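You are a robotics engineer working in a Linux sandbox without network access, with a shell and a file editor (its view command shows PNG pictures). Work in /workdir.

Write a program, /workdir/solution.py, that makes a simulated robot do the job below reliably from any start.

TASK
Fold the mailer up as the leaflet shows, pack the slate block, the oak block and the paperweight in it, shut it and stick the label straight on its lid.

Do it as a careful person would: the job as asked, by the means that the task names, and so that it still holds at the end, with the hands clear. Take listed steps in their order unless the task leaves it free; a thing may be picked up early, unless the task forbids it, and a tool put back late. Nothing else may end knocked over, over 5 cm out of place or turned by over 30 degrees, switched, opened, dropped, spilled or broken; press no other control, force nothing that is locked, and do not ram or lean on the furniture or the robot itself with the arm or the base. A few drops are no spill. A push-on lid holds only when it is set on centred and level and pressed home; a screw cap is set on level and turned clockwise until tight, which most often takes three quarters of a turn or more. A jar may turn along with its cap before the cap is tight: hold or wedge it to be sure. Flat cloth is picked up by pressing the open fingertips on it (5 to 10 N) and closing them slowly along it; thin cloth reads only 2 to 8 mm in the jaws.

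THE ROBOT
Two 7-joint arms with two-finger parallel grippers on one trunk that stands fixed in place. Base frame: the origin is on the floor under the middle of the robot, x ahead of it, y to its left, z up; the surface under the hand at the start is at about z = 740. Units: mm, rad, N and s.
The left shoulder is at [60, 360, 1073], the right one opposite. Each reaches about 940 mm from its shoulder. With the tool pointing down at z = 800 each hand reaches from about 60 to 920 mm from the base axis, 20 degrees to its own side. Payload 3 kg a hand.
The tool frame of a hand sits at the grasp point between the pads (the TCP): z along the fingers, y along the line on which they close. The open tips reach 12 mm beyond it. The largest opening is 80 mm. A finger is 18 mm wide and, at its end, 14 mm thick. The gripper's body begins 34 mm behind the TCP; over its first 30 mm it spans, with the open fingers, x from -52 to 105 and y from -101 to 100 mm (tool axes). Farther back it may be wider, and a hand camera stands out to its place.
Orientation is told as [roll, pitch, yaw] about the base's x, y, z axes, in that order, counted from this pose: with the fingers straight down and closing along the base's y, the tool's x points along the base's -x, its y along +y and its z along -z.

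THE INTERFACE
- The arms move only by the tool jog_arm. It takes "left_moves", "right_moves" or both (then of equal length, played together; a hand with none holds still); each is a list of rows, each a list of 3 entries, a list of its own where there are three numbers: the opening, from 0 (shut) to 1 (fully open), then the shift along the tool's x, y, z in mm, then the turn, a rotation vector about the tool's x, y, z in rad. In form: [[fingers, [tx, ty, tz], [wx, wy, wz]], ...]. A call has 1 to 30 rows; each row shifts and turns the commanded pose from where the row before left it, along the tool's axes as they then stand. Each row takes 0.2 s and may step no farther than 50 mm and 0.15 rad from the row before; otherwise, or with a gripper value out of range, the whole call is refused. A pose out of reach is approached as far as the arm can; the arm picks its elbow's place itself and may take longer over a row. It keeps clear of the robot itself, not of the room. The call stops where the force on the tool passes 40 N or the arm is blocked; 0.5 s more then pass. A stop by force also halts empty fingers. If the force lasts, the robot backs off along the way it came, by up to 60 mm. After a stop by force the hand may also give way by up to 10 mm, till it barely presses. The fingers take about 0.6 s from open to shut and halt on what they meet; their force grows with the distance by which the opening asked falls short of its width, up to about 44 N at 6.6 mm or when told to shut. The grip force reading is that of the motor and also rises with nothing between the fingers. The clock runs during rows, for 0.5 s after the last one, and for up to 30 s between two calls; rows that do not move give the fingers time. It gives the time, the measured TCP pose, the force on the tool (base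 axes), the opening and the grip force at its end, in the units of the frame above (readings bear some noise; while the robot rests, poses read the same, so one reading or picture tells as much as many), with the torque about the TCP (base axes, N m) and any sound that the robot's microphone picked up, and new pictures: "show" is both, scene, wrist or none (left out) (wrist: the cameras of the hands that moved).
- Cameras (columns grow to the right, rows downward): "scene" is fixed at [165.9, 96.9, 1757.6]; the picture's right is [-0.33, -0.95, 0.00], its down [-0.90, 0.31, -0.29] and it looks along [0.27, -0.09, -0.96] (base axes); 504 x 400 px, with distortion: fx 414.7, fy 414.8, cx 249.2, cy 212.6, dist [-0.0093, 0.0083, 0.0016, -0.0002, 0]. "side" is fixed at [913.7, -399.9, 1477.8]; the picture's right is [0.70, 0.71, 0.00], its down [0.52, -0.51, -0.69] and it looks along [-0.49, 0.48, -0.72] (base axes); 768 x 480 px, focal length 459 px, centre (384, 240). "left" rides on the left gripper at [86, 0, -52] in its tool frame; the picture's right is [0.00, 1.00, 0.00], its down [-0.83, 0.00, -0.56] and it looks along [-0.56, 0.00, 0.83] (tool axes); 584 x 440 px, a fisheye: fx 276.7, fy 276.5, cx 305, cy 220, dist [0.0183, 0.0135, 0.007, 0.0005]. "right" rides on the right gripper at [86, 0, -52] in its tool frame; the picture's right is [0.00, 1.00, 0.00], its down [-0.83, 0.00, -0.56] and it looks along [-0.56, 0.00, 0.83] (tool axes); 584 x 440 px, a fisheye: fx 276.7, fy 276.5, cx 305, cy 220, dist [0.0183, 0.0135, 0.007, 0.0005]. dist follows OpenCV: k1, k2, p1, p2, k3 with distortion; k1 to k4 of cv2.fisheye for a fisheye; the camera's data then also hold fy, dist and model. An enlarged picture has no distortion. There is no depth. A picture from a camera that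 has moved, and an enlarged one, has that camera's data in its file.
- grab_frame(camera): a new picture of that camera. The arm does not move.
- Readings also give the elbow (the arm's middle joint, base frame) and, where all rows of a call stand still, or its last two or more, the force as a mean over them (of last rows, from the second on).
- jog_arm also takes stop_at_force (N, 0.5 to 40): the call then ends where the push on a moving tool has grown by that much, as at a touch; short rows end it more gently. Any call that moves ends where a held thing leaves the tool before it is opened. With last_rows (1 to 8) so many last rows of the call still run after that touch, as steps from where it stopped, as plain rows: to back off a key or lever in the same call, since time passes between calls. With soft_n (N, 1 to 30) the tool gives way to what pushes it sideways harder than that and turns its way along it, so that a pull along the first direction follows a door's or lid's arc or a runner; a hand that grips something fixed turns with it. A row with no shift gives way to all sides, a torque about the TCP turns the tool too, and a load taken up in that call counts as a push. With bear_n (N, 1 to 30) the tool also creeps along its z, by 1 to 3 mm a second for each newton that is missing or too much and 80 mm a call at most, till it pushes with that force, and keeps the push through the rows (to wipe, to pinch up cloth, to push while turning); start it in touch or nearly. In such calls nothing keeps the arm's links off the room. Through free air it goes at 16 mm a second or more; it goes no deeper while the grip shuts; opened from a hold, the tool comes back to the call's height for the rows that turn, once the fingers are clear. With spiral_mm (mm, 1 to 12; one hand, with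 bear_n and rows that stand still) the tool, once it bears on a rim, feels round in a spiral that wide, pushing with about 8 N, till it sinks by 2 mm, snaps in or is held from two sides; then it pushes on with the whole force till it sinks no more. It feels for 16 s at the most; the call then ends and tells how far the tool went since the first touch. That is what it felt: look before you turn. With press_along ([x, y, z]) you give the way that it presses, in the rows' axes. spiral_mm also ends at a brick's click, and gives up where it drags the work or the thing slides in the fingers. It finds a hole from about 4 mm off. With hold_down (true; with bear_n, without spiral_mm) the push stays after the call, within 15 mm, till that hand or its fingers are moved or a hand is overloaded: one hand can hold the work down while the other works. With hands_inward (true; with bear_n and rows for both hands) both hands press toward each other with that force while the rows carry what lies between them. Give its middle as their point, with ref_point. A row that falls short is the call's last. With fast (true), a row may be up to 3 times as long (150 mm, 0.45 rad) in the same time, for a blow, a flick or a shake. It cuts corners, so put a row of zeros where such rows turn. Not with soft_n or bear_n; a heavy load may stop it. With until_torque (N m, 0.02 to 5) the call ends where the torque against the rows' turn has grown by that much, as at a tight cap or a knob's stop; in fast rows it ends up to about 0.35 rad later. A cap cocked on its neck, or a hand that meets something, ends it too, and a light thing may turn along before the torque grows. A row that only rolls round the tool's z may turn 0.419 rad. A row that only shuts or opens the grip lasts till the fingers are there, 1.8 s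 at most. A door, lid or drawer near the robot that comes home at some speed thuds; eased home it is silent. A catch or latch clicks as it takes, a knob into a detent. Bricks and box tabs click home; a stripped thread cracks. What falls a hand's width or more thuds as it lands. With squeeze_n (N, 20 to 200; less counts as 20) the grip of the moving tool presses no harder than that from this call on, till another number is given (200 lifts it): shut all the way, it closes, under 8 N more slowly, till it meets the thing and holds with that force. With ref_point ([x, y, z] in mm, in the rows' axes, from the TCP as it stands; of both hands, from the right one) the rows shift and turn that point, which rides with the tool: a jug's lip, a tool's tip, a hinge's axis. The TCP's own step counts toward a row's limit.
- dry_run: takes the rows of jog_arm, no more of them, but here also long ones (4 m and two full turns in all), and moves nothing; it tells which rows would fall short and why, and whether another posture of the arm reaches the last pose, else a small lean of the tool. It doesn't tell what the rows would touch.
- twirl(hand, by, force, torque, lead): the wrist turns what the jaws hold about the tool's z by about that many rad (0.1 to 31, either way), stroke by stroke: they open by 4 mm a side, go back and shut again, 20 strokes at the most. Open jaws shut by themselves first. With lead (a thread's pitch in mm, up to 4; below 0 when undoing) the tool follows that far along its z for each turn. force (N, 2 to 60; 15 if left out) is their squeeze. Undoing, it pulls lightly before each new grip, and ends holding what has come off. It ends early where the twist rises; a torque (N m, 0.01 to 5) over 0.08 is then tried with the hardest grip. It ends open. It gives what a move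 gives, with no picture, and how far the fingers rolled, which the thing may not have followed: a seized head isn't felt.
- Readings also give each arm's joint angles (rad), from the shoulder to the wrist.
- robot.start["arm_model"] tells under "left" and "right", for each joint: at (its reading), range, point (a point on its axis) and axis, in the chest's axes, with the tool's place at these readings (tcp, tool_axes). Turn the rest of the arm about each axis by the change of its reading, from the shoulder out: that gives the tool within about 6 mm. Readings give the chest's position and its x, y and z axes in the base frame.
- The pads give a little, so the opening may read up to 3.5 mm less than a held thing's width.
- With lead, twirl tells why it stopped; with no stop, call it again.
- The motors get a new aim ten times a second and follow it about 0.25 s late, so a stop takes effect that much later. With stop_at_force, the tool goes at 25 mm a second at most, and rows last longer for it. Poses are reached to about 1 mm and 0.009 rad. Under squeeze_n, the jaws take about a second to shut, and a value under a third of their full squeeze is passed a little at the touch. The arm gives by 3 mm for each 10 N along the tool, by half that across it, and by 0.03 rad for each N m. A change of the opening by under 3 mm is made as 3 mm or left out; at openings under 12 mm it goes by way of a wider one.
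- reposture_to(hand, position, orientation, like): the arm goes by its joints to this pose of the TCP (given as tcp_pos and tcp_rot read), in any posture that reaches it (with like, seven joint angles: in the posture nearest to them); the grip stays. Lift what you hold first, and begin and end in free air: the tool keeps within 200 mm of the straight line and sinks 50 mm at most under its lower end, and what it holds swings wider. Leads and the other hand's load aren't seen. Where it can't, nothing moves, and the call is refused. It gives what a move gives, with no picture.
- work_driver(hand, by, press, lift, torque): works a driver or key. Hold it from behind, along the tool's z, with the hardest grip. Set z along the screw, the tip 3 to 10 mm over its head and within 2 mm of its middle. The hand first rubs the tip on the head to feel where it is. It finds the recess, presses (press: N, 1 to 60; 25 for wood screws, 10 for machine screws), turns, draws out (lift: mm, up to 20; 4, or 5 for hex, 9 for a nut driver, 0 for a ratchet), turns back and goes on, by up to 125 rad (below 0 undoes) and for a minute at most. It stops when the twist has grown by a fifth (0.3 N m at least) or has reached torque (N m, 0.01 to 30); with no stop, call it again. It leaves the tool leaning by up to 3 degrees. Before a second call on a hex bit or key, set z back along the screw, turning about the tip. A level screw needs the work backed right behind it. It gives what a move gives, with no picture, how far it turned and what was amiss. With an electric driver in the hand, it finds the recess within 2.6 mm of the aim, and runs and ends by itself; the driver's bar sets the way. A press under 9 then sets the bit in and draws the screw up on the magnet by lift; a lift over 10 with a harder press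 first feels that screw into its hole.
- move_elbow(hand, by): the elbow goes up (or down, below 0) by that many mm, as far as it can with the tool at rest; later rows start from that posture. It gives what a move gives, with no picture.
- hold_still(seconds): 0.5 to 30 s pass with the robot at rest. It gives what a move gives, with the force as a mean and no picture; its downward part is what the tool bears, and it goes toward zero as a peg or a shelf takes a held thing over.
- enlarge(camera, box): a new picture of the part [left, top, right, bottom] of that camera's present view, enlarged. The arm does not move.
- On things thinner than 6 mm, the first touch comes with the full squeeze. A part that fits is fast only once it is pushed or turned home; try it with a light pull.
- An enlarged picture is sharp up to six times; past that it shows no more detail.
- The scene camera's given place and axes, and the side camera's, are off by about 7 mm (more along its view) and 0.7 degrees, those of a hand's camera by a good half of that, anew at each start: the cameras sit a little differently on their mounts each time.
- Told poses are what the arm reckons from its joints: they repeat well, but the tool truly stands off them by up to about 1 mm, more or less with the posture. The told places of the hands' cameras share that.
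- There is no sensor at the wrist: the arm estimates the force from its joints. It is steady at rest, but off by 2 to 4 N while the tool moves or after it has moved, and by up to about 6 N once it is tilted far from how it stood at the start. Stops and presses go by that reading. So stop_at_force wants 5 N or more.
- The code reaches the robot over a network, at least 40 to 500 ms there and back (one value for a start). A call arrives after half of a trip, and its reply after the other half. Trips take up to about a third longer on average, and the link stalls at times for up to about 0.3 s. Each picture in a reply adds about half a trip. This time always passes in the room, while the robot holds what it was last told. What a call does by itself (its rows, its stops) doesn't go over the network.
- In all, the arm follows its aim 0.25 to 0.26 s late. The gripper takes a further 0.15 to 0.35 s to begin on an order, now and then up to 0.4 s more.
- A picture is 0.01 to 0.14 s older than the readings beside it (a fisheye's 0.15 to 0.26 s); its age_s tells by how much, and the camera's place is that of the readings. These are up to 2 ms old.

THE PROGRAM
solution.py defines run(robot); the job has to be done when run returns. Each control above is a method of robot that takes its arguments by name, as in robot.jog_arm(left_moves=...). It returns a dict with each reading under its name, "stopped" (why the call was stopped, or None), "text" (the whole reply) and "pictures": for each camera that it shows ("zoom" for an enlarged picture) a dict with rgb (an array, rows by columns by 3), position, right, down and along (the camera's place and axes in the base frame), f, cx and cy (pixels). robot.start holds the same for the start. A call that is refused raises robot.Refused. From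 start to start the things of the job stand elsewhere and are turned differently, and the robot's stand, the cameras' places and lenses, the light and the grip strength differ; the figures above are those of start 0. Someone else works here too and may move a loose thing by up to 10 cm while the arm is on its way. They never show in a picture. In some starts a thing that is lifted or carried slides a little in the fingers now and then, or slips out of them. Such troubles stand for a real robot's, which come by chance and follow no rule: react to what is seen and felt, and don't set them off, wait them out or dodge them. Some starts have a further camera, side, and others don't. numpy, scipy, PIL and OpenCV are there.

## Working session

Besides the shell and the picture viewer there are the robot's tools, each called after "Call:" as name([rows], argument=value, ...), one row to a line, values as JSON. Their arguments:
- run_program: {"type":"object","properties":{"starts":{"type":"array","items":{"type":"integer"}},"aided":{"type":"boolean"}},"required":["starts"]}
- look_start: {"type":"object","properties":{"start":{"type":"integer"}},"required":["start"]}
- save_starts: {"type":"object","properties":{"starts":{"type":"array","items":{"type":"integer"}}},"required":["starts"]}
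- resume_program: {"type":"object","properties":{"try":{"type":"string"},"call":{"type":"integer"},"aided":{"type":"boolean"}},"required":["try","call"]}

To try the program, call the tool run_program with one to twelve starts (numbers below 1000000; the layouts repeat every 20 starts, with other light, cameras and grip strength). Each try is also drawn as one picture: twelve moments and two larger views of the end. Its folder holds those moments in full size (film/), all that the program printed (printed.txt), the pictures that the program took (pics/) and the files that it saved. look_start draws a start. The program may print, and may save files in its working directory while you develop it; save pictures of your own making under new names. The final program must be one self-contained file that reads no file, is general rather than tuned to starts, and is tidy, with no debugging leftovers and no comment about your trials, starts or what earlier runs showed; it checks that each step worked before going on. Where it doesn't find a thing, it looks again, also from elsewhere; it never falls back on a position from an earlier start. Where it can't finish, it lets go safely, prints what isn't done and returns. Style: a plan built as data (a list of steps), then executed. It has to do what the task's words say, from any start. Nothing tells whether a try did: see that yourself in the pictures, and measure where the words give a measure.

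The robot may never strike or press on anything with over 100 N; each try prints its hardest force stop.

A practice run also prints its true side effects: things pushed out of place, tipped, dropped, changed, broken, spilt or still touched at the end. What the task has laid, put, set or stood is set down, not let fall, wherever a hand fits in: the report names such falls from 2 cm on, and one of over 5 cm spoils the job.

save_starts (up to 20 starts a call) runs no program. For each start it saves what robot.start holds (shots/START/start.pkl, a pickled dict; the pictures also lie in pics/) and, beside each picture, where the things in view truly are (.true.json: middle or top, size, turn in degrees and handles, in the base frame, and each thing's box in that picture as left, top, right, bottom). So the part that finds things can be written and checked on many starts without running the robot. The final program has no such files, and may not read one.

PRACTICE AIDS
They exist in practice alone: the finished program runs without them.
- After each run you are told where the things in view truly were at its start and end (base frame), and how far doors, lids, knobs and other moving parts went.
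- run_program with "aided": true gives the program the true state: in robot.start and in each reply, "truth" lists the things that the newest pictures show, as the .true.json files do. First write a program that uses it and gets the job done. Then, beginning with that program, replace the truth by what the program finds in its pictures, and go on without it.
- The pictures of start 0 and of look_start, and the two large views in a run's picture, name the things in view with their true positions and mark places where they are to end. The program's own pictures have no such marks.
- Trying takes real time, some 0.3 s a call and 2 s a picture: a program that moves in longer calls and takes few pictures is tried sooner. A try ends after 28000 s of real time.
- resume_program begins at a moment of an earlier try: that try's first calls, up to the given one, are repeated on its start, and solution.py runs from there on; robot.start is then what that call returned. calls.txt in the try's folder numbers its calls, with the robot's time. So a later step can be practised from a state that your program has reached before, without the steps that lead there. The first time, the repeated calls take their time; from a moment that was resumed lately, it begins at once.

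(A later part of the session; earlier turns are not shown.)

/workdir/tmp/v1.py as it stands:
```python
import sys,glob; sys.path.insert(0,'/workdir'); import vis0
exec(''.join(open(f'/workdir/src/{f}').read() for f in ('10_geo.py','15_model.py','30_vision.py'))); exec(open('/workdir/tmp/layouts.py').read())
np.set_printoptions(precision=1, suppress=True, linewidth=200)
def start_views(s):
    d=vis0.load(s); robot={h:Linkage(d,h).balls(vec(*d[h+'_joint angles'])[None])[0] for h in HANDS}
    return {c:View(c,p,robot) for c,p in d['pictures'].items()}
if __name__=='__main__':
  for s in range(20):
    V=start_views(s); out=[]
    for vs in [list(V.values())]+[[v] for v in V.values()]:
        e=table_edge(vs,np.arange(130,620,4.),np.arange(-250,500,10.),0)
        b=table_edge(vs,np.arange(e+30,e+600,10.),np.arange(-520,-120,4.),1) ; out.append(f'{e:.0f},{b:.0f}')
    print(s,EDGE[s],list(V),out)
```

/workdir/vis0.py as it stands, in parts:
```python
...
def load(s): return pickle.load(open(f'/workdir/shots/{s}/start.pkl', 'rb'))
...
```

```bash
cd /workdir; cat src/45_pack.py src/50_plan.py
```

```text
# ================================================================ plans for the blocks and the label

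CARRY = 140.        # the height at which a block is carried: the hand then clears the lid's wings
ON_RIMS = 35.5      # the height of the hand when its palm lies on the side walls

# The hand is too wide to let a block go nearer than 28 mm to a side wall, so the second one pushes the first aside.
# name: (how far the fingertips reach down its sides, where along the floor it goes down and then where it is left)
PACKING = {'slate block': (8, [-39]), 'oak block': (6, [18, -12]), 'paperweight': (8, [36])}


def block_grasp(world, name, camera):
    """The jaws astride the block, opened as far as its neighbours allow."""
    place, width, R = world.blocks[name], gripped_width(name, camera), attitude(camera)
    others = [block_box(*other) for other in world.blocks.items() if other[0] != name]
    for opening in np.minimum(width + vec(24, 18, 12, 8), FULL):
        fingers = place.points([R @ (x, y * (opening / 2 + 14), -8) for x in (-9, 0, 9) for y in (-1, 1)])
        if clearance(as_balls(fingers), others) > 4:
            break
    return vec(0, 0, BLOCKS[name][2] + 12 - PACKING[name][0]), R, opening


def gripped_width(name, camera):
    return BLOCKS[name][camera % 180 == 0]


def at_height(pose, z, opening=None):
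    return vec(*pose[0][:2], z), pose[1], pose[2] if opening is None else opening


def set_block_down(hand, grasp, height):
    held = opened(grasp, 0)
    return [move(hand, [at_height(held, height), shifted(held, z=25)], 25), move(hand, shifted(held, z=6), 8), Touch(hand, held),
            move(hand, shifted(held, z=.5), 2), move(hand, shifted(grasp, z=.5), 2), move(hand, shifted(grasp, z=40), 15)]


def take_block(world, name, hand, camera, height):
    place, grasp, width = world.blocks[name], block_grasp(world, name, camera), gripped_width(name, camera)
    return [Aloof(place), Reach(hand, at_height(grasp, CARRY), HIGH), Call(lambda job: job.glance_at_block(hand, name)),
            move(hand, shifted(grasp, z=25), 30), move(hand, grasp, 6), *grip(hand, grasp, width - 4, width + 2),
            PutBack(hand, [Within(place), *set_block_down(hand, grasp, height)]), move(hand, at_height(grasp, height, 0), 20)]


def park_block(world, name, hand, camera, height, spot):
    return [*take_block(world, name, hand, camera, height), Aloof(spot), *set_block_down(hand, block_grasp(world, name, camera), height)]


def pack_block(world, name, hand, camera, height):
    """Brings a block in from the front and lowers it as far as the hand goes in."""
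    def over(x, z, opening=0, y=-6):
        return vec(x, y, z), attitude(-90), opening

    def is_on_rims(job):
        if abs(job.offset[hand][2]) > 3:
            raise Setback(f'the {name} did not go in')

    stops, (x, y, _), parted = PACKING[name][1], world.mailer.local(world.blocks[name].origin), BLOCKS[name][1] + 5
    return [*take_block(world, name, hand, camera, height), Aloof(world.mailer),
            move(hand, [over(x, height, y=min(y, -60)), over(stops[0], height, y=-60)], 25), Within(world.mailer),
            move(hand, [over(stops[0], CARRY, y=-30), over(stops[0], 105)], 25),
            move(hand, over(stops[0], ON_RIMS + 8), 8), Touch(hand, over(stops[0], ON_RIMS)), Call(is_on_rims),
            move(hand, [over(x, ON_RIMS + 1.5) for x in stops], 4), move(hand, over(stops[-1], ON_RIMS + 1.5, parted), 4),
            move(hand, over(stops[-1], 110, parted), 15)]


LABEL_PADS = rot(X, 45) @ attitude(0)


def peel_label(hand, R):
    """The lower pad bends the label's free end up along its arc, so that the jaws can shut on it clear of the feeder."""
    def pad(y, z, opening):
        lower = LABEL_PADS @ vec(0, finger_towards(LABEL_PADS, -Z) * opening / 2, -3)
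        return vec(0, y - LABEL_LENGTH / 2, FEEDER_TOP + z) - lower, R, opening

    return [Reach(hand, pad(-24, 30, 30), 200), move(hand, [pad(-24, -5, 30), pad(0, -5, 30)], 8),
            move(hand, [pad(*at, 30) for at in ((0, 2), (1.5, 9), (6, 18))], 2), *grip(hand, pad(6, 18, 30), 0, 1.5),
            move(hand, pad(40, 85, 0), 4), move(hand, pad(0, 150, 0), 15)]


def lay_label(hand, R, presser, x, bearing):
    """Lowers the label far end first, pins that end and lets the near end go."""
    def held(slope, length, opening=0):
        along = vec(0, -np.cos(np.radians(slope)), np.sin(np.radians(slope)))
        return vec(x, 42, 69.5) + length * along + 3 * LABEL_PADS[:, 2], R, opening

    pin, parted = tip_at(vec(x, 26, 69), -Z, attitude(bearing, 45, bearing), 16), shifted(held(18, 82, 16), 0, 5.6, 5.6)
    return [Reach(hand, shifted(held(49, 85), z=30), 200),
            move(hand, [held(*at) for at in ((49, 85), (44, 85), (35, 84.5), (25, 83), (18, 82))], 4),
            Reach(presser, backed(pin, 40), 200), move(presser, shifted(pin, z=8), 8), *bear_down(presser, pin, 10),
            move(hand, parted, 4), move(hand, shifted(parted, y=-32), 2), move(hand, backed(shifted(parted, y=-36), 90), 15),
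            let_up(presser, pin), move(presser, backed(pin, 120), 25), Within(BASE), Reach(hand, REST[hand], HIGH)]


def press_label(hand, x, bearing):
    dabs = [tip_at(vec(x, y, 68 + .03 * y), -Z, attitude(bearing, 10, bearing), 16) for y in (2, -15, -32, 19, 35)]
    return [step for dab in dabs
            for step in (move(hand, shifted(dab, z=7), 10), *bear_down(hand, dab, 9), move(hand, shifted(dab, z=7), 5))]


def stick_label(world, side, worker, holder, skew, slew):
    """`skew` and `slew` turn the pressing and the carrying hand aside, for the sake of their arms."""
    R, bearing, box = LABEL_PADS @ rot(Y, slew), 90 + skew * side * (1 if holder == 'left' else -1), Within(world.mailer.seen_from(side))
    return [Aloof(world.feeder.seen_from(side)), *peel_label(worker, R),
            box, *lay_label(worker, R, holder, 15 * side, bearing), box, *press_label(holder, 15 * side, bearing)]


REST = {'left': (vec(430, 320, 320), attitude(150), FULL), 'right': (vec(430, -290, 320), attitude(215), FULL)}


# ================================================================ the job, as a list of tasks

Task = namedtuple('Task', 'name done build ways result')    # build(world, **way) gives its steps
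Stage = namedtuple('Stage', 'site tasks')                   # done in one place, best near `site`: x, and y from the bench
Plan = namedtuple('Plan', 'name way margin steps postures reach outcome')


def fold(name, done, build, ways, result):
    def in_place(world, side, **way):
        return [Within(world.mailer.seen_from(side)), *build(mirrored_angles(world.angles, side), **way)]
    return Task(name, done, in_place, ways, lambda world: world.folded(result))


def past(least, *panels):
    return lambda world: all(world.angles[panel] >= least for panel in panels)


def at_end(*ends):
    """The hand on the side of that end works there, and the other one holds."""
    return [dict(side=end, holder=HANDS[end < 0], worker=HANDS[end > 0]) for end in ends]


def any_way(**choices):
    return [dict(side=side, holder=holder, worker=worker, **dict(zip(choices, values)))
            for values in product(*choices.values()) for side in (1, -1) for holder, worker in (HANDS, HANDS[::-1])]


def grasps(*cameras):
    return [dict(hand=hand, camera=camera, height=height) for height in (CARRY, HIGH) for hand in HANDS[::-1] for camera in cameras]


def side_wall(name, end):
    ears, outer = [('front ear', end), ('back ear', end)], ('outer', end)
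    square = {**dict.fromkeys([*ears, outer], 90), ('rim', end): 85, ('inner', end): 95, 'front': 89, 'back': 89}
    roll = fold(f'roll the {name} side in', lambda world: world.locked(end), roll_side, at_end(end), square)
    return [fold(f'fold the {name} ears in', past(68, *ears), fold_ears, at_end(end), dict.fromkeys(ears, 87)),
            fold(f'raise the {name} side', past(22, outer), raise_side, at_end(end), {outer: 38}),
            roll._replace(result=lambda world: roll.result(world).with_latched(end))]


def packing(name):
    def without(world):
        return replace(world, blocks={other: place for other, place in world.blocks.items() if other != name})
    return Task(f'pack the {name}', lambda world: name not in world.blocks, partial(pack_block, name=name), grasps(0, 180), without)


WINGS = ('wing', 1), ('wing', -1)

JOB = [
    Stage(None, [
        fold('loosen the front wall', past(7, 'front'), loosen_front, any_way(turn=(0, 25, -25)), {'front': 14}),
        fold('raise the front wall', past(68, 'front'), raise_front, any_way(turn=(0, 25), skew=(1, -1)), {'front': 80})]),
    Stage((460, 350), [
        fold('raise the back wall', past(55, 'back'), raise_back, at_end(1, -1), {'back': 67})]),
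    Stage((475, 425), side_wall('right', 1)),
    Stage((490, 385), side_wall('left', -1)),
    Stage((490, 385), [
        *map(packing, BLOCKS),
        fold('crease the tuck', past(25, 'tuck'), crease_tuck,
             [dict(side=1, holder='right', worker='left'), dict(side=-1, holder='left', worker='right')], {'tuck': 42}),
        fold('crease the lid', past(17, 'lid'), crease_lid,
             [dict(side=1, worker='left'), dict(side=-1, worker='right')], {'lid': 35, 'tuck': 36}),
        fold('crease the left wing', past(20, WINGS[1]), crease_wing, at_end(-1), {WINGS[1]: 34, 'lid': 28}),
        fold('crease the right wing', past(20, WINGS[0]), crease_wing, at_end(1), {WINGS[0]: 34, 'lid': 26}),
        fold('put the wings in', past(75, *WINGS), put_wings_in, at_end(1), {**dict.fromkeys(WINGS, 88), 'lid': 39, 'tuck': 40}),
        fold('shut the lid', past(84, 'lid'), shut_lid, at_end(-1, 1), {'lid': 91, 'tuck': 90}),
        Task('stick the label on', lambda world: world.labelled, stick_label, any_way(slew=(0, 25, -25, 50, -50), skew=(25, 45, 0)),
             lambda world: replace(world, labelled=True))]),
]


# ================================================================ choosing where and how to do a task

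def lookout(hand, target, roll=0):
    """A pose, clear of the work, from which the hand's camera sees the target."""
    position = REST[hand][0]
    away = position[:2] - (target.x, target.y)
    bearing = np.degrees(np.arctan2(away[1], away[0]))
    slant = np.degrees(np.arctan2(np.linalg.norm(away) + 86, position[2] + 30))
    return position, attitude(bearing + roll, max(0, slant - 27), bearing), FULL


def shortfall(plans):
    return sum(max(0, Planner.GOOD - plan.margin) for plan in plans)


class Planner:
    GOOD = 20.      # a margin, in mm, that leaves nothing to be wished

    def __init__(self, arms, linkages):
        self.arms, self.linkages = arms, linkages
        self.accepted = {}          # for each stage, the shortfall at the best site that was found
        self.known = {}             # for each task, the best way last found and its margin
        self.refusals = Counter()   # for each task, how often it has ruled out a site
        self.failures = Counter()   # for each task and way

    def rehearse(self, world, task, way, at_least):
        outcome = task.result(world)
        steps = task.build(world, **way)
        used = {step.hand for step in steps if isinstance(step, Reach)}
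        steps += [Within(BASE), *[Reach(hand, lookout(hand, outcome.mailer), HIGH) for hand in HANDS if hand in used]]
        rehearsal, fixtures, doubt = Rehearsal(steps, self.arms.aim), world.fixtures(), 10 * self.failures[task.name, str(way)]
        (reach, aloof), cloud = rehearsal.hand_balls(), cKDTree(world.mailer.points(mailer_points(world.angles)))
        margin, postures = clearance(reach, fixtures) + 8, None
        if aloof.any():
            margin = min(margin, cloud_clearance(reach[aloof], cloud) + 6)
        if margin - doubt > at_least:
            arm_margin, postures = rehearsal.choose(self.linkages, self.arms.joints(), fixtures, cloud, at_least + doubt)
            margin = min(margin, arm_margin)
        return Plan(task.name, str(way), min(margin, self.GOOD + 5) - doubt, steps, postures, reach, outcome)

    def best_way(self, world, task, at_least=-60.):
        """The first way of doing a task that keeps a good margin, or else the best one; None if none is above `at_least`.
        The way that was best before is tried first, and is kept if what limits it has not changed."""
        best, (known_way, known_margin) = None, self.known.get(task.name, (None, np.inf))
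        for way in sorted(task.ways, key=lambda way: str(way) != known_way):
            plan = self.rehearse(world, task, way, at_least)
            if plan.postures and plan.margin > at_least:
                best, at_least = plan, plan.margin + 1
                self.known[task.name] = plan.way, plan.margin
            if plan.way == known_way and abs(plan.margin - known_margin) < .1 or best and best.margin > self.GOOD + 3:
                break
        return best

    def all_in_turn(self, world, tasks, allowed):
        """Plans for these tasks, or None if their shortfall is more than is allowed. Those that were tight before are tried first."""
        worlds, plans = [world], {}
        for task in tasks:
            worlds.append(task.result(worlds[-1]))
        for task, before in sorted(zip(tasks, worlds), key=lambda pair: -self.refusals[pair[0].name]):
            at_least = max(-60, self.GOOD - allowed + shortfall(plans.values()))
            plan = plans[task.name] = self.best_way(before, task, at_least)
            if not plan:
                self.refusals[task.name] += 1
                return None
        return [plans[task.name] for task in tasks]

    @staticmethod
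    def free_room(world, places):
        """The least room round the mailer in these places, where its floor has to be on the table."""
        points, floor = mailer_points(world.angles), np.c_[rectangle(186, 103), np.zeros(4)]
        outline = np.vstack([place.points(points) for place in places])
        nearest = min(place.points(floor)[:, 0].min() for place in places)
        return min(clearance(as_balls(outline), world.fixtures()), nearest - world.edge, outline[:, 0].min() - 190)

    def sites(self, world, stage):
        x, y = max(stage.site[0], world.edge + 75), world.bench + stage.site[1]
        offsets = sorted(product(range(-120, 121, 30), range(-90, 91, 30), (0, -12, 12)),
                         key=lambda offset: np.linalg.norm(np.multiply(offset, (1, 1.2, 5))))
        sites = [Place(x + dx, y + dy, turn - 90) for dx, dy, turn in offsets]
        return [site for site in sites if self.free_room(world, [site]) > 15][:40]

    def route(self, world, goal):
        """Places through which the mailer can be drawn to the goal."""
        def through(*places):
            legs = zip(places, places[1:])
            return [a.towards(b, share) for a, b in legs
                    for share in np.linspace(0, 1, 2 + int(max(a.distance(b) / 25, abs(a.turn_to(b)) / 7)))[1:]]

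        start = world.mailer
        needed = min(15, self.free_room(world, [start]) - 1)
        ways = [through(start, goal)]
        if self.free_room(world, ways[0]) < needed:
            middle = start.towards(goal, .5)
            ways += [through(start, Place(middle.x + dx, middle.y + dy, start.towards(goal, share).yaw), goal)
                     for dx, dy, share in product(range(-100, 101, 50), range(-100, 101, 50), (0, .5, 1))]
        return max(ways, key=lambda way: min(self.free_room(world, way), needed) - .1 * len(way))

    def choose_site(self, world, stage, tasks):
        """Where the mailer is to stand for these tasks, and their plans there."""
        movable = stage.site and world.angles['lid'] < 15
        site, plans = world.mailer, self.all_in_turn(world, tasks if movable else tasks[:1], 300)
        least = shortfall(plans) + max(0, -self.free_room(world, [site])) if plans else 300
        if not movable or least <= self.accepted.get(id(stage), 0) + 10:
            return site, plans
        least -= 8
        for tried, other in enumerate(self.sites(world, stage)):
            if least <= .4 * tried:
                break
            there = self.all_in_turn(replace(world, mailer=other), tasks, least)
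            if there:
                site, plans, least = other, there, shortfall(there)
        self.accepted[id(stage)] = least
        return site, plans

    @staticmethod
    def room_for(world, places, plans):
        """Balls that cover the room which the mailer and the hands need close above the table."""
        points = mailer_points(world.angles)
        balls = np.vstack([np.empty((0, 4))] + [as_balls(place.points(points)) for place in places]
                          + [plan.reach for plan in plans if len(plan.outcome.blocks) == len(world.blocks)])
        return balls[balls[:, 2] - balls[:, 3] < TABLE + 35]

    def parking(self, world, name, needed, wanted):
        """A plan that takes a block out of the room that is needed next and, if it can, of that wanted later."""
        others = [block_box(*other) for other in world.blocks.items() if other[0] != name]
        grid = level_grid(np.arange(world.edge + 55, world.leaflet.x, 25), np.arange(world.bench + 60, world.bench + TABLE_WIDTH, 25), 10)
        balls = np.c_[grid.reshape(-1, 3), np.full(grid[..., 0].size, 40)][:, None]
        merits = (4 * np.minimum(gap(balls, needed), 20) + np.clip(gap(balls, wanted), -10, 25)
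                  + 3 * np.minimum(clearance(balls, others), 25) + 1.5 * np.minimum(clearance(balls, world.fixtures()), 75)
                  + .3 * np.minimum(np.linalg.norm(balls[:, 0, :3] - world.mailer.origin, axis=1), 330)
                  - .1 * np.linalg.norm(balls[:, 0, :3] - world.blocks[name].origin, axis=1))
        best = None
        for tried, (ball, yaw) in enumerate(product(balls[np.argsort(-merits)[:12], 0], (0, 90))):
            spot = Place(*ball[:2], yaw)
            task = Task(f'move the {name} aside', None, partial(park_block, name=name, spot=spot), grasps(0, 180, 90, 270),
                        lambda before: replace(before, blocks={**before.blocks, name: spot}))
            best = self.best_way(world, task, best.margin + 2 if best else -60) or best
            if best and best.margin >= self.GOOD - 5 - tried:
                break
        return best

    def next_plan(self, world, stage):
        """What to do next for this stage: clear a block away, slide the mailer, or its next task."""
        tasks = [task for task in stage.tasks if not task.done(world)]
        site, plans = self.choose_site(world, stage, tasks)
        way = [world.mailer]
        if plans and site is not world.mailer:
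            way += self.route(world, site)
            ways = [dict(side=side, holder=holder) for side, holder in ((1, 'left'), (-1, 'right'), (1, 'right'), (-1, 'left'))]
            plans.insert(0, self.best_way(world, Task('slide the mailer', None, partial(slide, way=way[1:]), ways,
                                                      lambda before: replace(before, mailer=site))))
        if not plans or not plans[0]:
            return None
        needed = self.room_for(world, way if len(way) > 1 else [], plans if len(way) > 1 or not stage.site else plans[:1])
        for name, place in world.blocks.items():
            if len(needed) and clearance(needed, [block_box(name, place)]) < (8 if len(way) == 1 else 14):
                return self.parking(world, name, needed, np.vstack([needed, self.room_for(world, way[-1:], plans)]))
        return plans[0]
```

```bash
cd /workdir; cat src/60_job.py tmp/dev3.py tmp/aided.py tmp/fake3.py fakeall.sh tmp/fsum.py tmp/resume.py; cat tmp/model.py | cut -c1-200
```

```text
# ================================================================ carrying plans out

class Job:
    ATTEMPTS = 5

    def __init__(self, robot):
        self.arms = Arms(robot)
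        self.linkages = {hand: Linkage(robot.start, hand) for hand in HANDS}
        self.planner, self.eyes = Planner(self.arms, self.linkages), Eyes(self.arms, self.linkages)
        self.world, self.frame, self.posture, self.put_backs = None, BASE, None, {}
        self.offset, self.tare = ({hand: np.zeros(3) for hand in HANDS} for _ in range(2))

    def undone(self):
        return [(stage, task) for stage in JOB for task in stage.tasks if not self.world or not task.done(self.world)]

    def work(self):
        """Looks, does the first task that is not yet done, and looks again, till none is left."""
        self.world, attempts = self.eyes.survey(self), Counter()
        while self.undone():
            stage, task = self.undone()[0]
            plan = self.planner.next_plan(self.world, stage)
            if not plan:
                raise Setback(f'found no way to {task.name}')
            attempts[task.name, plan.name] += 1
            if attempts[task.name, plan.name] > self.ATTEMPTS:
                raise Setback(f'could not {plan.name}')
            try:
                self.execute(plan.steps, plan.postures)
                expected = plan.outcome
            except Setback:
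                self.planner.failures[plan.name, plan.way] += 1
                self.let_go()
                expected = None
            self.go_to_lookouts()
            self.world = self.eyes.look(self, self.world, plan.outcome, expected)

    def execute(self, steps, postures=None):
        self.put_backs = {}
        for index, step in enumerate(steps):
            self.posture = postures.get(index) if postures else None
            getattr(self, type(step).__name__.lower())(*step)

    def let_go(self):
        """Draws the empty hands back, sets down what the others hold, and draws them back too."""
        def withdraw(hand):
            clear = opened(self.arms.aim[hand], max(self.arms.aim[hand][2], min(self.arms.width(hand) + 8, FULL)))
            for pose, speed in ((clear, 5), (backed(clear, 60), 10), (raised_to(backed(clear, 60), HIGH), 25)):
                self.arms.go({hand: [pose]}, speed)

        loaded = {hand: (frame, steps) for hand, (frame, steps) in self.put_backs.items() if self.arms.holds(hand)}
        for hand in sorted(HANDS, key=self.arms.holds):
            for _ in range(3):
                try:
                    if hand in loaded:
                        self.frame, steps = loaded.pop(hand)
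                        self.execute(steps)
                    if self.arms.aim[hand][0][2] < TABLE + HIGH - 1:
                        withdraw(hand)
                    break
                except Setback:
                    continue

    def go_to(self, poses):
        steps = [Within(BASE), *[Reach(hand, pose, HIGH) for hand, pose in poses.items()]]
        fixtures = self.world.fixtures() if self.world else []
        postures = Rehearsal(steps, self.arms.aim).choose(self.linkages, self.arms.joints(), fixtures, cKDTree(np.zeros((1, 3))))[1]
        if not postures:
            raise Setback('a hand could not get out of the way')
        self.execute(steps, postures)

    def go_to_lookouts(self):
        poses = {hand: lookout(hand, self.world.mailer) for hand in HANDS}
        astray = {hand: pose for hand, pose in poses.items() if np.linalg.norm(self.arms.aim[hand][0] - BASE.points(pose[0])) > 20}
        if astray:
            self.go_to(astray)

    # ------------------------------------------------------------ one method for each kind of step

    def within(self, place):
        self.frame = place

    aloof = within

    def reach(self, hand, pose, height):
        goal, now = self.frame.pose(pose), self.arms.aim[hand]
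        self.offset[hand] = np.zeros(3)
        if now[0][2] < TABLE + height - 1:
            self.arms.go({hand: [raised_to(now, height)]})
        self.arms.swing(hand, raised_to(goal, height), self.posture)
        if goal[0][2] < TABLE + height - 1 or abs(goal[2] - now[2]) > 1:
            easing = [shifted(goal, z=z) for z in (60, 35, 15, 0) if z == 0 or goal[0][2] + z < TABLE + height]
            self.arms.go({hand: [raised_to(goal, height), *easing]})

    def move(self, paths, speed, options=()):
        return self.arms.go({hand: [self.frame.pose(shifted(pose, *self.offset[hand])) for pose in path]
                             for hand, path in paths.items()}, speed, **dict(options))

    def touch(self, hand, pose):
        self.tare[hand] = self.push(hand)
        if not self.move({hand: [shifted(pose, z=-8)]}, 2.5, {'stop_at_force': 5}):
            raise Setback(f'the {hand} hand felt nothing under it')
        self.offset[hand][2] = self.frame.local(self.arms.pose(hand)[0])[2] - pose[0][2]

    def press(self, hand, force):
        for _ in range(4):
            lack = force - (self.push(hand) - self.tare[hand])
            if abs(lack).max() > 2.5:
                step = self.frame.axes @ np.clip(lack / (5, 5, 3), -5, 5)
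                self.arms.go({hand: [shifted(self.arms.aim[hand], *step)]}, 2)

    def wait(self, seconds):
        self.arms.call('hold_still', seconds=seconds)

    def call(self, function):
        function(self)

    def putback(self, hand, steps):
        self.put_backs[hand] = self.frame, steps

    # ------------------------------------------------------------ for the steps that sense

    def push(self, hand):
        return self.arms.push(hand) @ self.frame.axes

    def glance_at_block(self, hand, name):
        """Looks at the block from just above it, and aims at where it is now."""
        seen = self.eyes.block_under(hand, name, self.frame)
        if not seen or seen.distance(self.frame) > 12 or abs(self.frame.turn_to(seen)) > 12:
            raise Setback(f'the {name} is not where it was')
        self.frame = seen


def run(robot):
    job = Job(robot)
    try:
        job.work()
    except Setback as setback:
        job.let_go()
        print(f'Stopped: {setback}. Not done:', ', '.join(task.name for _, task in job.undone()))

# ---------------------------------------------------------------- development harness (logging)
np.set_printoptions(precision=1, suppress=True, linewidth=200)
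import time, pickle
def things(r):
    t = r.get('truth') or []
    if isinstance(t, dict): t = t['things']
    return {x['name']: x for x in t}
SHORT = {'left':'l','right':'r','front':'F','back':'B','wall':'','ear':'e','outer':'O','inner':'I','top':'T','lid':'L','wing':'w','tuck':'K','flap':'','mailer':''}
KEY = {'F': 'front', 'B': 'back', 'L': 'lid', 'K': 'tuck'}
for c, s in (('r', 1), ('l', -1)):
    KEY.update({c + 'Fe': ('front ear', s), c + 'Be': ('back ear', s), c + 'O': ('outer', s), c + 'T': ('rim', s), c + 'I': ('inner', s), c + 'Lw': ('wing', s)})
YEK = {v: k for k, v in KEY.items()}
def short(r): return {''.join(SHORT.get(w, w) for w in n.split()): x['now'] for n, x in things(r).items() if 'now' in x and n.startswith('mailer')}
def brief(a): return ' '.join(f'{YEK[k]}={v:.0f}' for k, v in a.items() if k in YEK and abs(v) > 2.5 and not (abs(v - 90) < 4 and isinstance(k, tuple) and k[0] != 'wing' and a.get(('inner', k[1]), 0) > 80 and k[0] != 'inner'))
def pl(p): return f'({p.x:.0f},{p.y:.0f},{wrapped(p.yaw):.0f})' if p else None
LOG = open('log.txt', 'w')
def log(*a): print(*a, file=LOG, flush=True)
LOUD = [False]
def say(*a):
    log(*a)
    if LOUD[0]: print(*a)
_call = Arms.call
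CALLS, LINK, SEEN, THINGS, STEP = [0], {}, {}, {}, ['']
def call(self, name, **kw):
    before = self.joints(); poses = {h: self.pose(h) for h in HANDS}; CALLS[0] += 1
    _call(self, name, **kw); SEEN.update({KEY[k]: v for k, v in short(self.last).items()}); THINGS.update(things(self.last))
    for h in HANDS:
        q = np.array(kw['like']) if kw.get('hand') == h and 'like' in kw else None
        if kw.get(h + '_moves') and not self.last['stopped']:
            (p, R), q = poses[h], before[h]
            for o, d, w in kw[h + '_moves']:
                p = p + R @ d; R = R @ Rotation.from_rotvec(w).as_matrix(); q = LINK[h].follow(q[None], p, R)[0][0]
        if q is not None and abs(q - self.joints()[h]).max() > .3:
            log(f"   DEVIATES {self.last['t']} {name} {h} from {before[h].round(2).tolist()} model {q.round(2).tolist()} real {self.joints()[h].round(2).tolist()}")
    notes = [l for l in self.last['text'].split('\n') if not l.startswith(('t:', 'left_', 'right_', 'chest', 'stopped in', 'left joints', 'right joints', 'truth', 'picture', 'stops so far')) and l.strip()]
    m = things(self.last).get('mailer', {})
    log(f"  {CALLS[0]} {STEP[0]} {name[:4]} t={self.last['t']:.0f} [{brief({KEY[k]: v for k, v in short(self.last).items()})}] m{np.round(m.get('centre', [0])).astype(int).tolist()},{m.get('yaw')},{m.get('tilt')} "
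        + ' '.join(f"{h[0]}{np.round(self.push(h)).astype(int).tolist()}w{self.width(h):.0f}" + (f"@{place_of(THINGS['mailer']).local(self.pose(h)[0]).round(1).tolist()}" if kw.get(h + '_moves') else '') for h in HANDS).replace(', ', ',') + (' NOTE ' + ' / '.join(notes)[:200] if notes else ''))
Arms.call = call
def execute(self, steps, postures=None):
    self.put_backs = {}
    for index, step in enumerate(steps):
        self.posture = postures.get(index) if postures else None; STEP[0] = f'{index}{type(step).__name__[0]}'
        try: getattr(self, type(step).__name__.lower())(*step)
        except Setback as e:
            say(f'   SETBACK call {CALLS[0]} step {STEP[0]}: {str(e)[:150]}'); raise
Job.execute = execute
_rehearse, _next = Planner.rehearse, Planner.next_plan
WAYS = {}
def rehearse(self, world, task, way, at_least):
    plan = _rehearse(self, world, task, way, at_least); WAYS[id(plan.steps)] = ','.join(str(v)[:1] if isinstance(v, str) else str(v) for v in way.values()); WAYS['n'] = WAYS.get('n', 0) + 1; return plan
def next_plan(self, world, stage):
    t = time.process_time(); WAYS.clear(); plan = _next(self, world, stage)
    if plan:
        to = pl(plan.outcome.mailer) if plan.name.startswith('slide') else [pl(p) for n, p in plan.outcome.blocks.items() if n in plan.name] if 'aside' in plan.name else ''
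        say(f"{CALLS[0]} t={self.arms.last['t']:.0f} {pl(world.mailer)} [{brief(world.angles)}] > {plan.name} {to} {WAYS[id(plan.steps)]} m={plan.margin:.0f} ({WAYS['n']}r {time.process_time() - t:.0f}s)")
        if plan.margin < 18:
            class J: arms, linkages = self.arms, self.linkages
            for line in explain(J, plan.steps, plan.postures, world.fixtures(), cKDTree(world.mailer.points(mailer_points(world.angles)))): log('      ', line)
            log('       hands vs boxes', [round(float(clearance(plan.reach, [b]))) for b in world.fixtures()])
    return plan
Planner.rehearse, Planner.next_plan = rehearse, next_plan
_init = Job.__init__
def init(self, robot):
    if 'arm_model' not in robot.start: robot.start['arm_model'] = pickle.loads(MODEL)
    _init(self, robot); LINK.update(self.linkages); THINGS.update(things(robot.start)); SEEN.update({KEY[k]: v for k, v in short(robot.start).items()})
Job.__init__ = init
LAY = [(357.0, 135.0, -65.0), (612.0, 166.0, 177.0), (471.0, 0.0, -68.0), (644.0, 215.0, -35.0), (358.0, 77.0, -74.0), (543.0, 164.0, -99.0), (562.0, 141.0, -55.0), (611.0, 207.0, -100.0), (555.0, 78.0, -90.0), (356.0, 194.0, -97.0), (387.0, 94.0, -128.0), (350.0, 243.0, -115.0), (484.0, 141.0, -129.0), (459.0, 174.0, 150.0), (364.0, 50.0, -78.0), (375.0, 118.0, -120.0), (525.0, 28.0, -2.0), (535.0, 118.0, -71.0), (523.0, 149.0, -88.0), (381.0, 53.0, -71.0)]
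EDGE = [250,350,350,350,250,350,350,450,350,200,250,200,350,300,250,250,300,300,400,250]
BENCH = {5: -305, 13: -305, 14: -305, 18: -305, 9: -255, 3: -255, 11: -255}
LEAF = [[786.0, 90.0, -87.0], [886.0, 110.0, -90.0], [926.0, 60.0, -90.0], [934.0, 110.0, -93.0], [802.0, -40.0, -72.0], [862.0, 70.0, -81.0], [902.0, 40.0, -90.0], [1018.0, 220.0, -102.0], [934.0, 0.0, -78.0], [696.0, 120.0, -96.0], [842.0, 50.0, -69.0], [816.0, 100.0, -96.0], [886.0, -10.0, -84.0], [812.0, 70.0, -87.0], [826.0, 50.0, -90.0], [790.0, 145.0, -96.0], [836.0, 0.0, -93.0], [900.0, 0.0, -75.0], [944.0, 130.0, -108.0], [762.0, 100.0, -84.0]]
def place_of(t): return Place(*t['centre'][:2], t['yaw'])
class Eyes:
    """aided stand-in: takes the pictures, but believes the truth"""
    def __init__(self, arms, linkages): self.arms, self.records = arms, []
    def shoot(self, tag, cameras, **more):
        pics = {}
        for c in cameras:
            self.arms.call('grab_frame', camera=c); p = dict(self.arms.last['pictures'][c]); p.pop('rgb', None); p['call'] = CALLS[0]; pics[c] = p
        self.records.append(dict(tag=tag, pics=pics, joints=self.arms.joints(), widths={h: self.arms.width(h) for h in HANDS}, things=dict(THINGS), seen=dict(SEEN), **more)); pickle.dump(self.records, open('looks.pkl', 'wb'))
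    def survey(self, job):
        self.cameras = list(self.arms.last['pictures'])
        self.shoot('start', self.cameras)
        m = place_of(THINGS['mailer']); n = int(np.argmin([m.distance(Place(*l)) + abs(wrapped(m.yaw - l[2])) for l in LAY]))
        job.world = World(m, dict.fromkeys(PANELS, 0.), {}, Place(2000, 0, 0), EDGE[n], BENCH.get(n, -355), Place(*LEAF[n], lean=27))
        for roll in (-75, 75):
            job.go_to({h: lookout(h, m, roll) for h in HANDS}); self.shoot('roll', HANDS)
        job.go_to({h: lookout(h, m) for h in HANDS}); self.shoot('survey', self.cameras)
        return replace(job.world, mailer=place_of(THINGS['mailer']), blocks={b: place_of(THINGS[b]) for b in BLOCKS}, feeder=place_of(THINGS['label']))
    def look(self, job, before, hoped, expected):
        SEEN.update((expected or before).angles)
        self.shoot('look', self.cameras, before=before.angles, hoped=hoped.angles, ok=bool(expected))
        m = place_of(THINGS['mailer']); w = expected or before
        blocks = {b: place_of(THINGS[b]) for b in BLOCKS if (abs(m.local(place_of(THINGS[b]).origin)[:2]) > (90, 50)).any()}
        return replace(w, mailer=m, angles=dict(SEEN), blocks=blocks)
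    def block_under(self, hand, name, place):
        self.shoot('glance', [hand], name=name); p = place_of(THINGS[name]); return Place(p.x, p.y, place.yaw + place.turn_to(p, 180))
"""kinematic stand-in for checks of planning: python3 tmp/fake3.py layouts..."""
import sys, glob, os
sys.path.insert(0, '/workdir'); os.chdir('/workdir/tmp')
import vis0
exec(''.join(open(f).read() for f in sorted(glob.glob('/workdir/src/[1-6]*.py')) if 'vision' not in f) + open('/workdir/tmp/dev3.py').read() + open('/workdir/tmp/model.py').read() + open('/workdir/tmp/aided.py').read())
class Fake:
    class Refused(Exception): pass
    def __init__(s, n):
        s.start = vis0.load(n); s.r = dict(s.start); s.K = {h: Linkage(s.start, h) for h in HANDS}; s.r['text'] = ''; s.r['stopped'] = None
    def put(s, h, q, p, R):
        s.r[h + '_joint angles'] = q; s.r[h + '_tcp_pos'] = p; s.r[h + '_tcp_rot'] = Rotation.from_matrix(R @ DOWN).as_euler('xyz')
    def jog_arm(s, **kw):
        s.r['stopped'] = None
        for h in HANDS:
            p, R = vec(*s.r[h + '_tcp_pos']), Rotation.from_euler('xyz', s.r[h + '_tcp_rot']).as_matrix() @ DOWN; q = vec(*s.r[h + '_joint angles'])
            for o, d, w in kw.get(h + '_moves', []):
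                assert np.linalg.norm(d) <= 50 and np.linalg.norm(w) <= .15
                p = p + R @ d; R = R @ Rotation.from_rotvec(w).as_matrix(); q = s.K[h].follow(q[None], p, R)[0][0]; s.r['t'] += .2 / sum(k.endswith('moves') for k in kw)
            s.put(h, q, p, R)
        s.r['t'] += .7; return dict(s.r)
    def reposture_to(s, hand, position, orientation, like):
        s.r['stopped'] = None; s.r['t'] += 3
        s.put(hand, vec(*like), vec(*position), Rotation.from_euler('xyz', orientation).as_matrix() @ DOWN); return dict(s.r)
    def hold_still(s, seconds): s.r['t'] += seconds; return dict(s.r)
def world_of(n):
    T = vis0.truth(n)
    return World(place_of(T['mailer']), dict.fromkeys(PANELS, 0.), {b: place_of(T[b]) for b in BLOCKS}, place_of(T['label']), EDGE[n], BENCH.get(n, -355), Place(*LEAF[n], lean=27))
class Eyes:
    def __init__(s, *a): pass
    def survey(s, job): job.world = world_of(N); job.go_to_lookouts(); return job.world
    def look(s, job, before, hoped, expected): return hoped
Arms.call = _call; LOUD[0] = True
Job.call = lambda s, f: None
Job.press = lambda s, *a: None
Job.touch = lambda s, h, p: s.move({h: [p]}, 5)
if __name__ == '__main__':
    for N in map(int, sys.argv[1:]):
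        LOG = open(f'/workdir/tmp/fake_{N}.log', 'w'); print('--- layout', N); run(Fake(N))
#!/bin/bash
cd /workdir; export OMP_NUM_THREADS=1 OPENBLAS_NUM_THREADS=1
for n in ${@:-$(seq 0 19)}; do echo $n; done | xargs -P 2 -I{} sh -c 'python3 tmp/fake3.py {} > tmp/fake_{}.out 2>&1'
import re,sys
for n in (map(int,sys.argv[1:]) if sys.argv[1:] else range(20)):
    try: L=open(f'/workdir/tmp/fake_{n}.out').read().split('\n')
    except: continue
    out=[];cpu=0
    for l in L:
        m=re.search(r'> (.*?) (\S*) \S+ m=(-?\d+) \((\d+)r (\d+)s',l)
        if m:
            cpu+=int(m[5]); name=m[1].replace(' the','')
            if 'slide' in name: out.append(f'S{m[2]}'+(f'!{m[3]}' if int(m[3])<15 else ''))
            elif 'aside' in name: out.append('P'+name[5]+(f'!{m[3]}' if int(m[3])<12 else ''))
            elif int(m[3])<15: out.append(f'{name}!{m[3]}')
        elif l and not l.startswith('---'): out.append(l[:70])
    print(n,f'{cpu}s',' '.join(out))
def resume(robot, n, angles, plans=1, **more):
    """goes on from a resumed moment with the aided eyes"""
    job = Job(robot); e = job.eyes; e.cameras = ['scene', 'left', 'right', 'side']; e.shoot('resume', ['scene'])
    a = dict.fromkeys(PANELS, 0.); a.update({KEY[k]: v for k, v in angles.items()}); SEEN.update(a)
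    m = place_of(THINGS['mailer'])
    blocks = {b: place_of(THINGS[b]) for b in BLOCKS if b in THINGS and (abs(m.local(place_of(THINGS[b]).origin)[:2]) > (90, 50)).any()}
    world = World(m, a, blocks, place_of(THINGS['label']), EDGE[n], BENCH.get(n, -355), Place(*LEAF[n], lean=27), tuple(s for s in (1, -1) if a['inner', s] > 90))
    e.survey = lambda job: world; look = e.look; count = [0]
    def counted(*args):
        w = look(*args); count[0] += 1
        if count[0] >= plans: log('END', brief(w.angles)); raise KeyboardInterrupt
        return w
    e.look = counted
    try: job.work()
    except KeyboardInterrupt: pass
    except Setback as s: log('STOPPED', s)
RIGHT = dict(F=89, B=89, rO=90, rT=85, rI=95, rFe=90, rBe=90); BOTH = dict(RIGHT, lO=90, lT=85, lI=95, lFe=90, lBe=90)
MODEL = b'\x80\x04\x95\xad\x06\x00\x00\x00\x00\x00\x00}\x94(\x8c\x04left\x94}\x94(\x8c\x02at\x94]\x94(G?\xd0\x12\xd7s\x18\xfcPG\xbf\xc8\xd2\n\xfa/\x05\xa7G?\xb9\xb11e\xd3\x99pG@\x03\xf98\x9bR\x00~G?\x
def explain(job, steps, postures, boxes, cloud):
    """which margin is the least on each leg"""
    r = Rehearsal(steps, job.arms.aim); out = []; now = job.arms.joints(); tracks = {h: [None] * len(r.frames) for h in HANDS}; legs = []
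    for hand, index, first in r.legs:
        L = job.linkages[hand]; q = (now[hand] if index is None else postures[index])[None]; q0 = q[0]; qs = []; worst = 0
        for i, pose in enumerate(r.poses_of(hand, first)):
            a, miss = L.follow(q, *pose[:2]); worst = max(worst, abs(a - q).max() / .7, miss[0] / 25); q = a; qs.append(q[0]); tracks[hand][first + i] = q[0]
        legs.append((hand, index, first, np.array(qs), worst, now[hand])); now[hand] = q[0]
    for hand, index, first, qs, worst, before in legs:
        L = job.linkages[hand]; o = HANDS[hand == 'left']; ob = job.linkages[o].balls(np.array(tracks[o][first:first + len(qs)]))
        def parts(qs, sl, ob):
            b = L.balls(qs); s = np.minimum(qs - L.range[:, 0], L.range[:, 1] - qs).min(0)
            d = {f'q{s.argmin() + 1}': 200 * s.min(), 'straight': 200 * (qs[:, 3].min() - .55), 'cloud': cloud_clearance(b[:, sl], cloud).min(), 'table': (b[:, sl, 2] - b[:, sl, 3]).min() - TABLE,
                 'self': gap(b[:, UPPER_ARM], b[:, FOREARM.stop - 5:]).min() - 20, 'other': (gap_between_arms(b, ob) if sl == FOREARM else gap(b, ob)).min() - 15}
            d.update({f'box{i}': clearance(b[:, sl], [x]).min() for i, x in enumerate(boxes)}); return d
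        d = parts(qs, FOREARM, ob); d['strain'] = 80 * (1 - worst); d['sv'] = 300 * (L.agility(qs).min() - .07); d['hands'] = gap(L.balls(qs)[:, 24:39], ob[:, 24:39]).min()
        if index is not None: d.update({'way ' + k: v for k, v in parts(np.linspace(before, qs[0], 7)[1:-1], slice(7, None), ob[:1]).items()})
        low = {k: round(v) for k, v in d.items() if v < 25}
        if low: out.append(f'{hand}{index} {low} q={qs[0].round(1).tolist()}')
    return out
```

```bash
cd /workdir; cat vis0.py; cat tmp/v2.py; cat tmp/m.py; ls shots/1 shots/1/pics; python3 tmp/fsum.py; python3 -c "
import vis0
s=vis0.load(0); print(s['arm_model']['right']['range'])"
```

```text
import numpy as np, cv2, pickle, json, glob
def project(c, P):
    """base-frame points -> pixels of picture c, and whether they lie ahead of it"""
    Q = (np.asarray(P, float) - np.asarray(c['position'], float)) @ np.array([c['right'], c['down'], c['along']], float).T
    z = np.maximum(Q[..., 2], 1e-6); x = Q[..., 0] / z; y = Q[..., 1] / z
    d = c.get('dist'); ok = Q[..., 2] > 1
    if d is not None and len(d):
        r2 = x * x + y * y
        if 'fish' in str(c.get('model')):
            r = np.sqrt(r2) + 1e-12; t = np.arctan(r)
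            k = t * (1 + d[0] * t**2 + d[1] * t**4 + d[2] * t**6 + d[3] * t**8) / r
            x, y = x * k, y * k; ok &= t < 1.2
        else:
            k = 1 + d[0] * r2 + d[1] * r2**2 + d[4] * r2**3; ok &= r2 < 1.5
            x, y = x * k + 2 * d[2] * x * y + d[3] * (r2 + 2 * x * x), y * k + d[2] * (r2 + 2 * y * y) + 2 * d[3] * x * y
    return np.stack([c['f'] * x + c['cx'], c.get('fy', c['f']) * y + c['cy']], -1), ok
def top(c, z=740, xr=(150, 1000), yr=(-500, 650), res=2.):
    xs = np.arange(xr[1], xr[0], -res); ys = np.arange(yr[1], yr[0], -res)
    P = np.stack(np.broadcast_arrays(xs[:, None], ys[None, :], np.float64(z)), -1)
    uv, ok = project(c, P); uv[~ok] = -10
    return cv2.remap(c['rgb'], uv[..., 0].astype(np.float32), uv[..., 1].astype(np.float32), cv2.INTER_LINEAR)
def load(s): return pickle.load(open(f'/workdir/shots/{s}/start.pkl', 'rb'))
def loadpic(p):
    c = json.load(open(p[:-4] + '.json')); c['rgb'] = cv2.imread(p)[..., ::-1].copy(); return c
def truth(s):
    T = {}
    for f in glob.glob(f'/workdir/shots/{s}/pics/*.true.json'):
        for t in json.load(open(f))['things']: T[t['name']] = t
    return T
exec(open('/workdir/tmp/v1.py').read().split("if __name__")[0])
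import time
def balance(v):
    c=np.log(v.from_above(np.arange(460,760,8.),np.arange(-240,520,8.))+8).reshape(-1,3); c=c[np.isfinite(c[:,0])]; c=c[c[:,0]>=np.percentile(c[:,0],65)] if len(c) else np.zeros((1,3))
    white=np.nanmedian(c-c[:,1:2],0)
    col=np.log(v.rgb+8)-np.float32(white)
    v.green=np.minimum(col[...,1]-col[...,0],col[...,1]-col[...,2]); return white
LEAN=rot(X,-27)
def on_leaflet(uv): uv=np.array(uv,float); return np.c_[uv[:,0],np.zeros(len(uv)),uv[:,1]]@LEAN.T
def find_leaflet(views,edge):
    marks=on_leaflet([(u,v+dv) for dv in (0,-52,62) for u in range(-160,161,80) for v in (58,190)])
    grid=level_grid(np.arange(edge+400,edge+760,8.),np.arange(-200,400,10.),0).reshape(-1,3)
    maps=[np.where(v.free,cv2.GaussianBlur(np.clip(v.green,-.15,.3),(0,0),v.focal[0]/120),np.nan) for v in views]
    best=(-1e9,None)
    for yaw in range(-120,-59,3):
        pts=grid[:,None]+marks@rot(Z,yaw).T
        g=np.array([v.sample(m,pts,np.nan) for v,m in zip(views,maps)]).reshape(len(views),-1,3,10)
        score=np.nansum(g[:,:,0]-g[:,:,1:].max(2),(0,2)); i=score.argmax()
        best=max(best,(score[i],(*grid[i,:2],yaw)))
    return best
tiles=[];res={}
for s in range(20):
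    V=start_views(s); W=[balance(v) for v in V.values()]; t=time.time()
    sc,L=find_leaflet(list(V.values()),EDGE[s]); sc2,L2=find_leaflet([v for c,v in V.items() if c!='side'],EDGE[s])
    print(s,EDGE[s],round(sc,1),np.array(L),round(sc2,1),np.array(L2),round(time.time()-t,1)); res[s]=[float(x) for x in L]
    v=V['scene']; im=np.uint8(v.rgb).copy(); P=Place(*L)
    cv2.polylines(im,[np.int32(v.project(P.points(on_leaflet([(-205,0),(205,0),(205,300),(-205,300)]))))],True,(255,0,0),1); tiles.append(cv2.resize(im,None,fx=.7,fy=.7,interpolation=cv2.INTER_AREA))
cv2.imwrite('tmp/a.png',np.vstack([np.hstack(tiles[i:i+5]) for i in range(0,20,5)])[...,::-1]); print(list(res.values()))
import sys,cv2,numpy as np,glob
# usage: m.py cols scale files...
cols=int(sys.argv[1]); sc=float(sys.argv[2]); fs=sys.argv[3:]
I=[cv2.imread(f) for f in fs]
h=max(i.shape[0] for i in I); w=max(i.shape[1] for i in I)
O=[]
for f,i in zip(fs,I):
    o=np.zeros((h,w,3),np.uint8); o[:i.shape[0],:i.shape[1]]=i
    o=cv2.resize(o,None,fx=sc,fy=sc,interpolation=cv2.INTER_AREA if sc<1 else cv2.INTER_CUBIC)
    cv2.putText(o,f.split('/')[-1][:-4],(3,14),0,0.45,(0,255,255),1); O.append(o)
while len(O)%cols: O.append(O[0]*0)
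cv2.imwrite('/workdir/tmp/a.png',np.vstack([np.hstack(O[i:i+cols]) for i in range(0,len(O),cols)]))
shots/1:
pics
start.pkl

shots/1/pics:
000_left.json
000_left.png
000_left.true.json
000_right.json
000_right.png
000_right.true.json
000_scene.json
000_scene.png
000_scene.true.json
000_side.json
000_side.png
000_side.true.json
0 38s Ps Pp S(460,-5,-90) Pp S(445,70,-90) S(490,30,-90) pack paperweight!12 stick label on!14
1 62s Po Pp S(460,-5,-90) S(445,70,-90) S(520,60,-78) pack slate block!-5 stick label on!14
2 63s Pp S(445,70,-90) S(490,0,-90) pack oak block!-8 stick label on!14
3 46s Po Pp S(430,95,-90) Po S(505,170,-78) raise right side!14 S(490,130,-90) stick label on!14
4 70s Ps Pp S(460,-5,-90) Pp S(445,70,-90) S(490,0,-90) S(520,60,-78) pack paperweight!12 stick label on!14
5 69s Ps Po Pp S(460,45,-90) S(475,120,-78) Pp S(550,110,-90) stick label on!14
6 58s Ps S(460,-5,-90) S(445,70,-90) S(550,30,-90) pack oak block!-6 stick label on!14
7 39s Ps Pp!-30 S(525,-5,-90) S(555,70,-90) S(555,100,-90) S(525,30,-90) Stopped: found no way to pack the slate block. Not done: pack the slat
8 30s Ps Po raise right side!13 S(490,30,-90) pack slate block!11 stick label on!14
9 54s Ps Po S(370,65,-78) S(535,140,-102) fold right ears in!11 S(445,170,-78) S(550,100,-102) fold left ears in!10 pack oak block!13 pack paperweight!11 stick label on!14
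10 59s raise back wall!10 S(445,70,-90) S(520,60,-78) pack oak block!-0 stick label on!14
11 77s Ps Po Pp Po Po S(430,95,-90)!13 Po S(475,170,-78) fold right ears in!14 raise right side!13 S(430,100,-90) S(520,130,-78) pack paperweight!12 stick label on!14
12 57s Ps Po S(460,-5,-90) S(445,70,-90) S(490,30,-90) pack slate block!12 stick label on!14
13 3s Stopped: found no way to raise the back wall. Not done: raise the back
14 91s Po S(475,120,-78) S(490,50,-102) S(460,50,-102) stick label on!-41
15 67s Ps Pp S(460,-5,-90) S(445,70,-90) S(550,60,-90) pack paperweight!12 stick label on!14
16 93s Ps Po Pp!11 S(460,-5,-90) Pp S(445,70,-90) S(550,30,-90) pack oak block!12 stick label on!14
17 44s Po S(460,30,-90) S(520,60,-78) stick label on!14
18 44s Po S(475,45,-90) S(535,120,-90) S(490,80,-90) pack slate block!0 pack paperweight!-43 stick label on!14
19 38s Ps Po S(460,-5,-90) S(445,70,-90) S(460,30,-90) stick label on!14
[[-2.86234, 2.86234], [-1.72788, 1.72788], [-2.86234, 2.86234], [0.10472, 3.03687], [-2.86234, 2.86234], [-0.57596, 3.12414], [-3.64774, 2.07694]]
```

```bash
cd /workdir; python3 tmp/m.py 3 1.25 shots/{1,2,6,10,18,7}/pics/*scene.png
```

```text
(no output)
```

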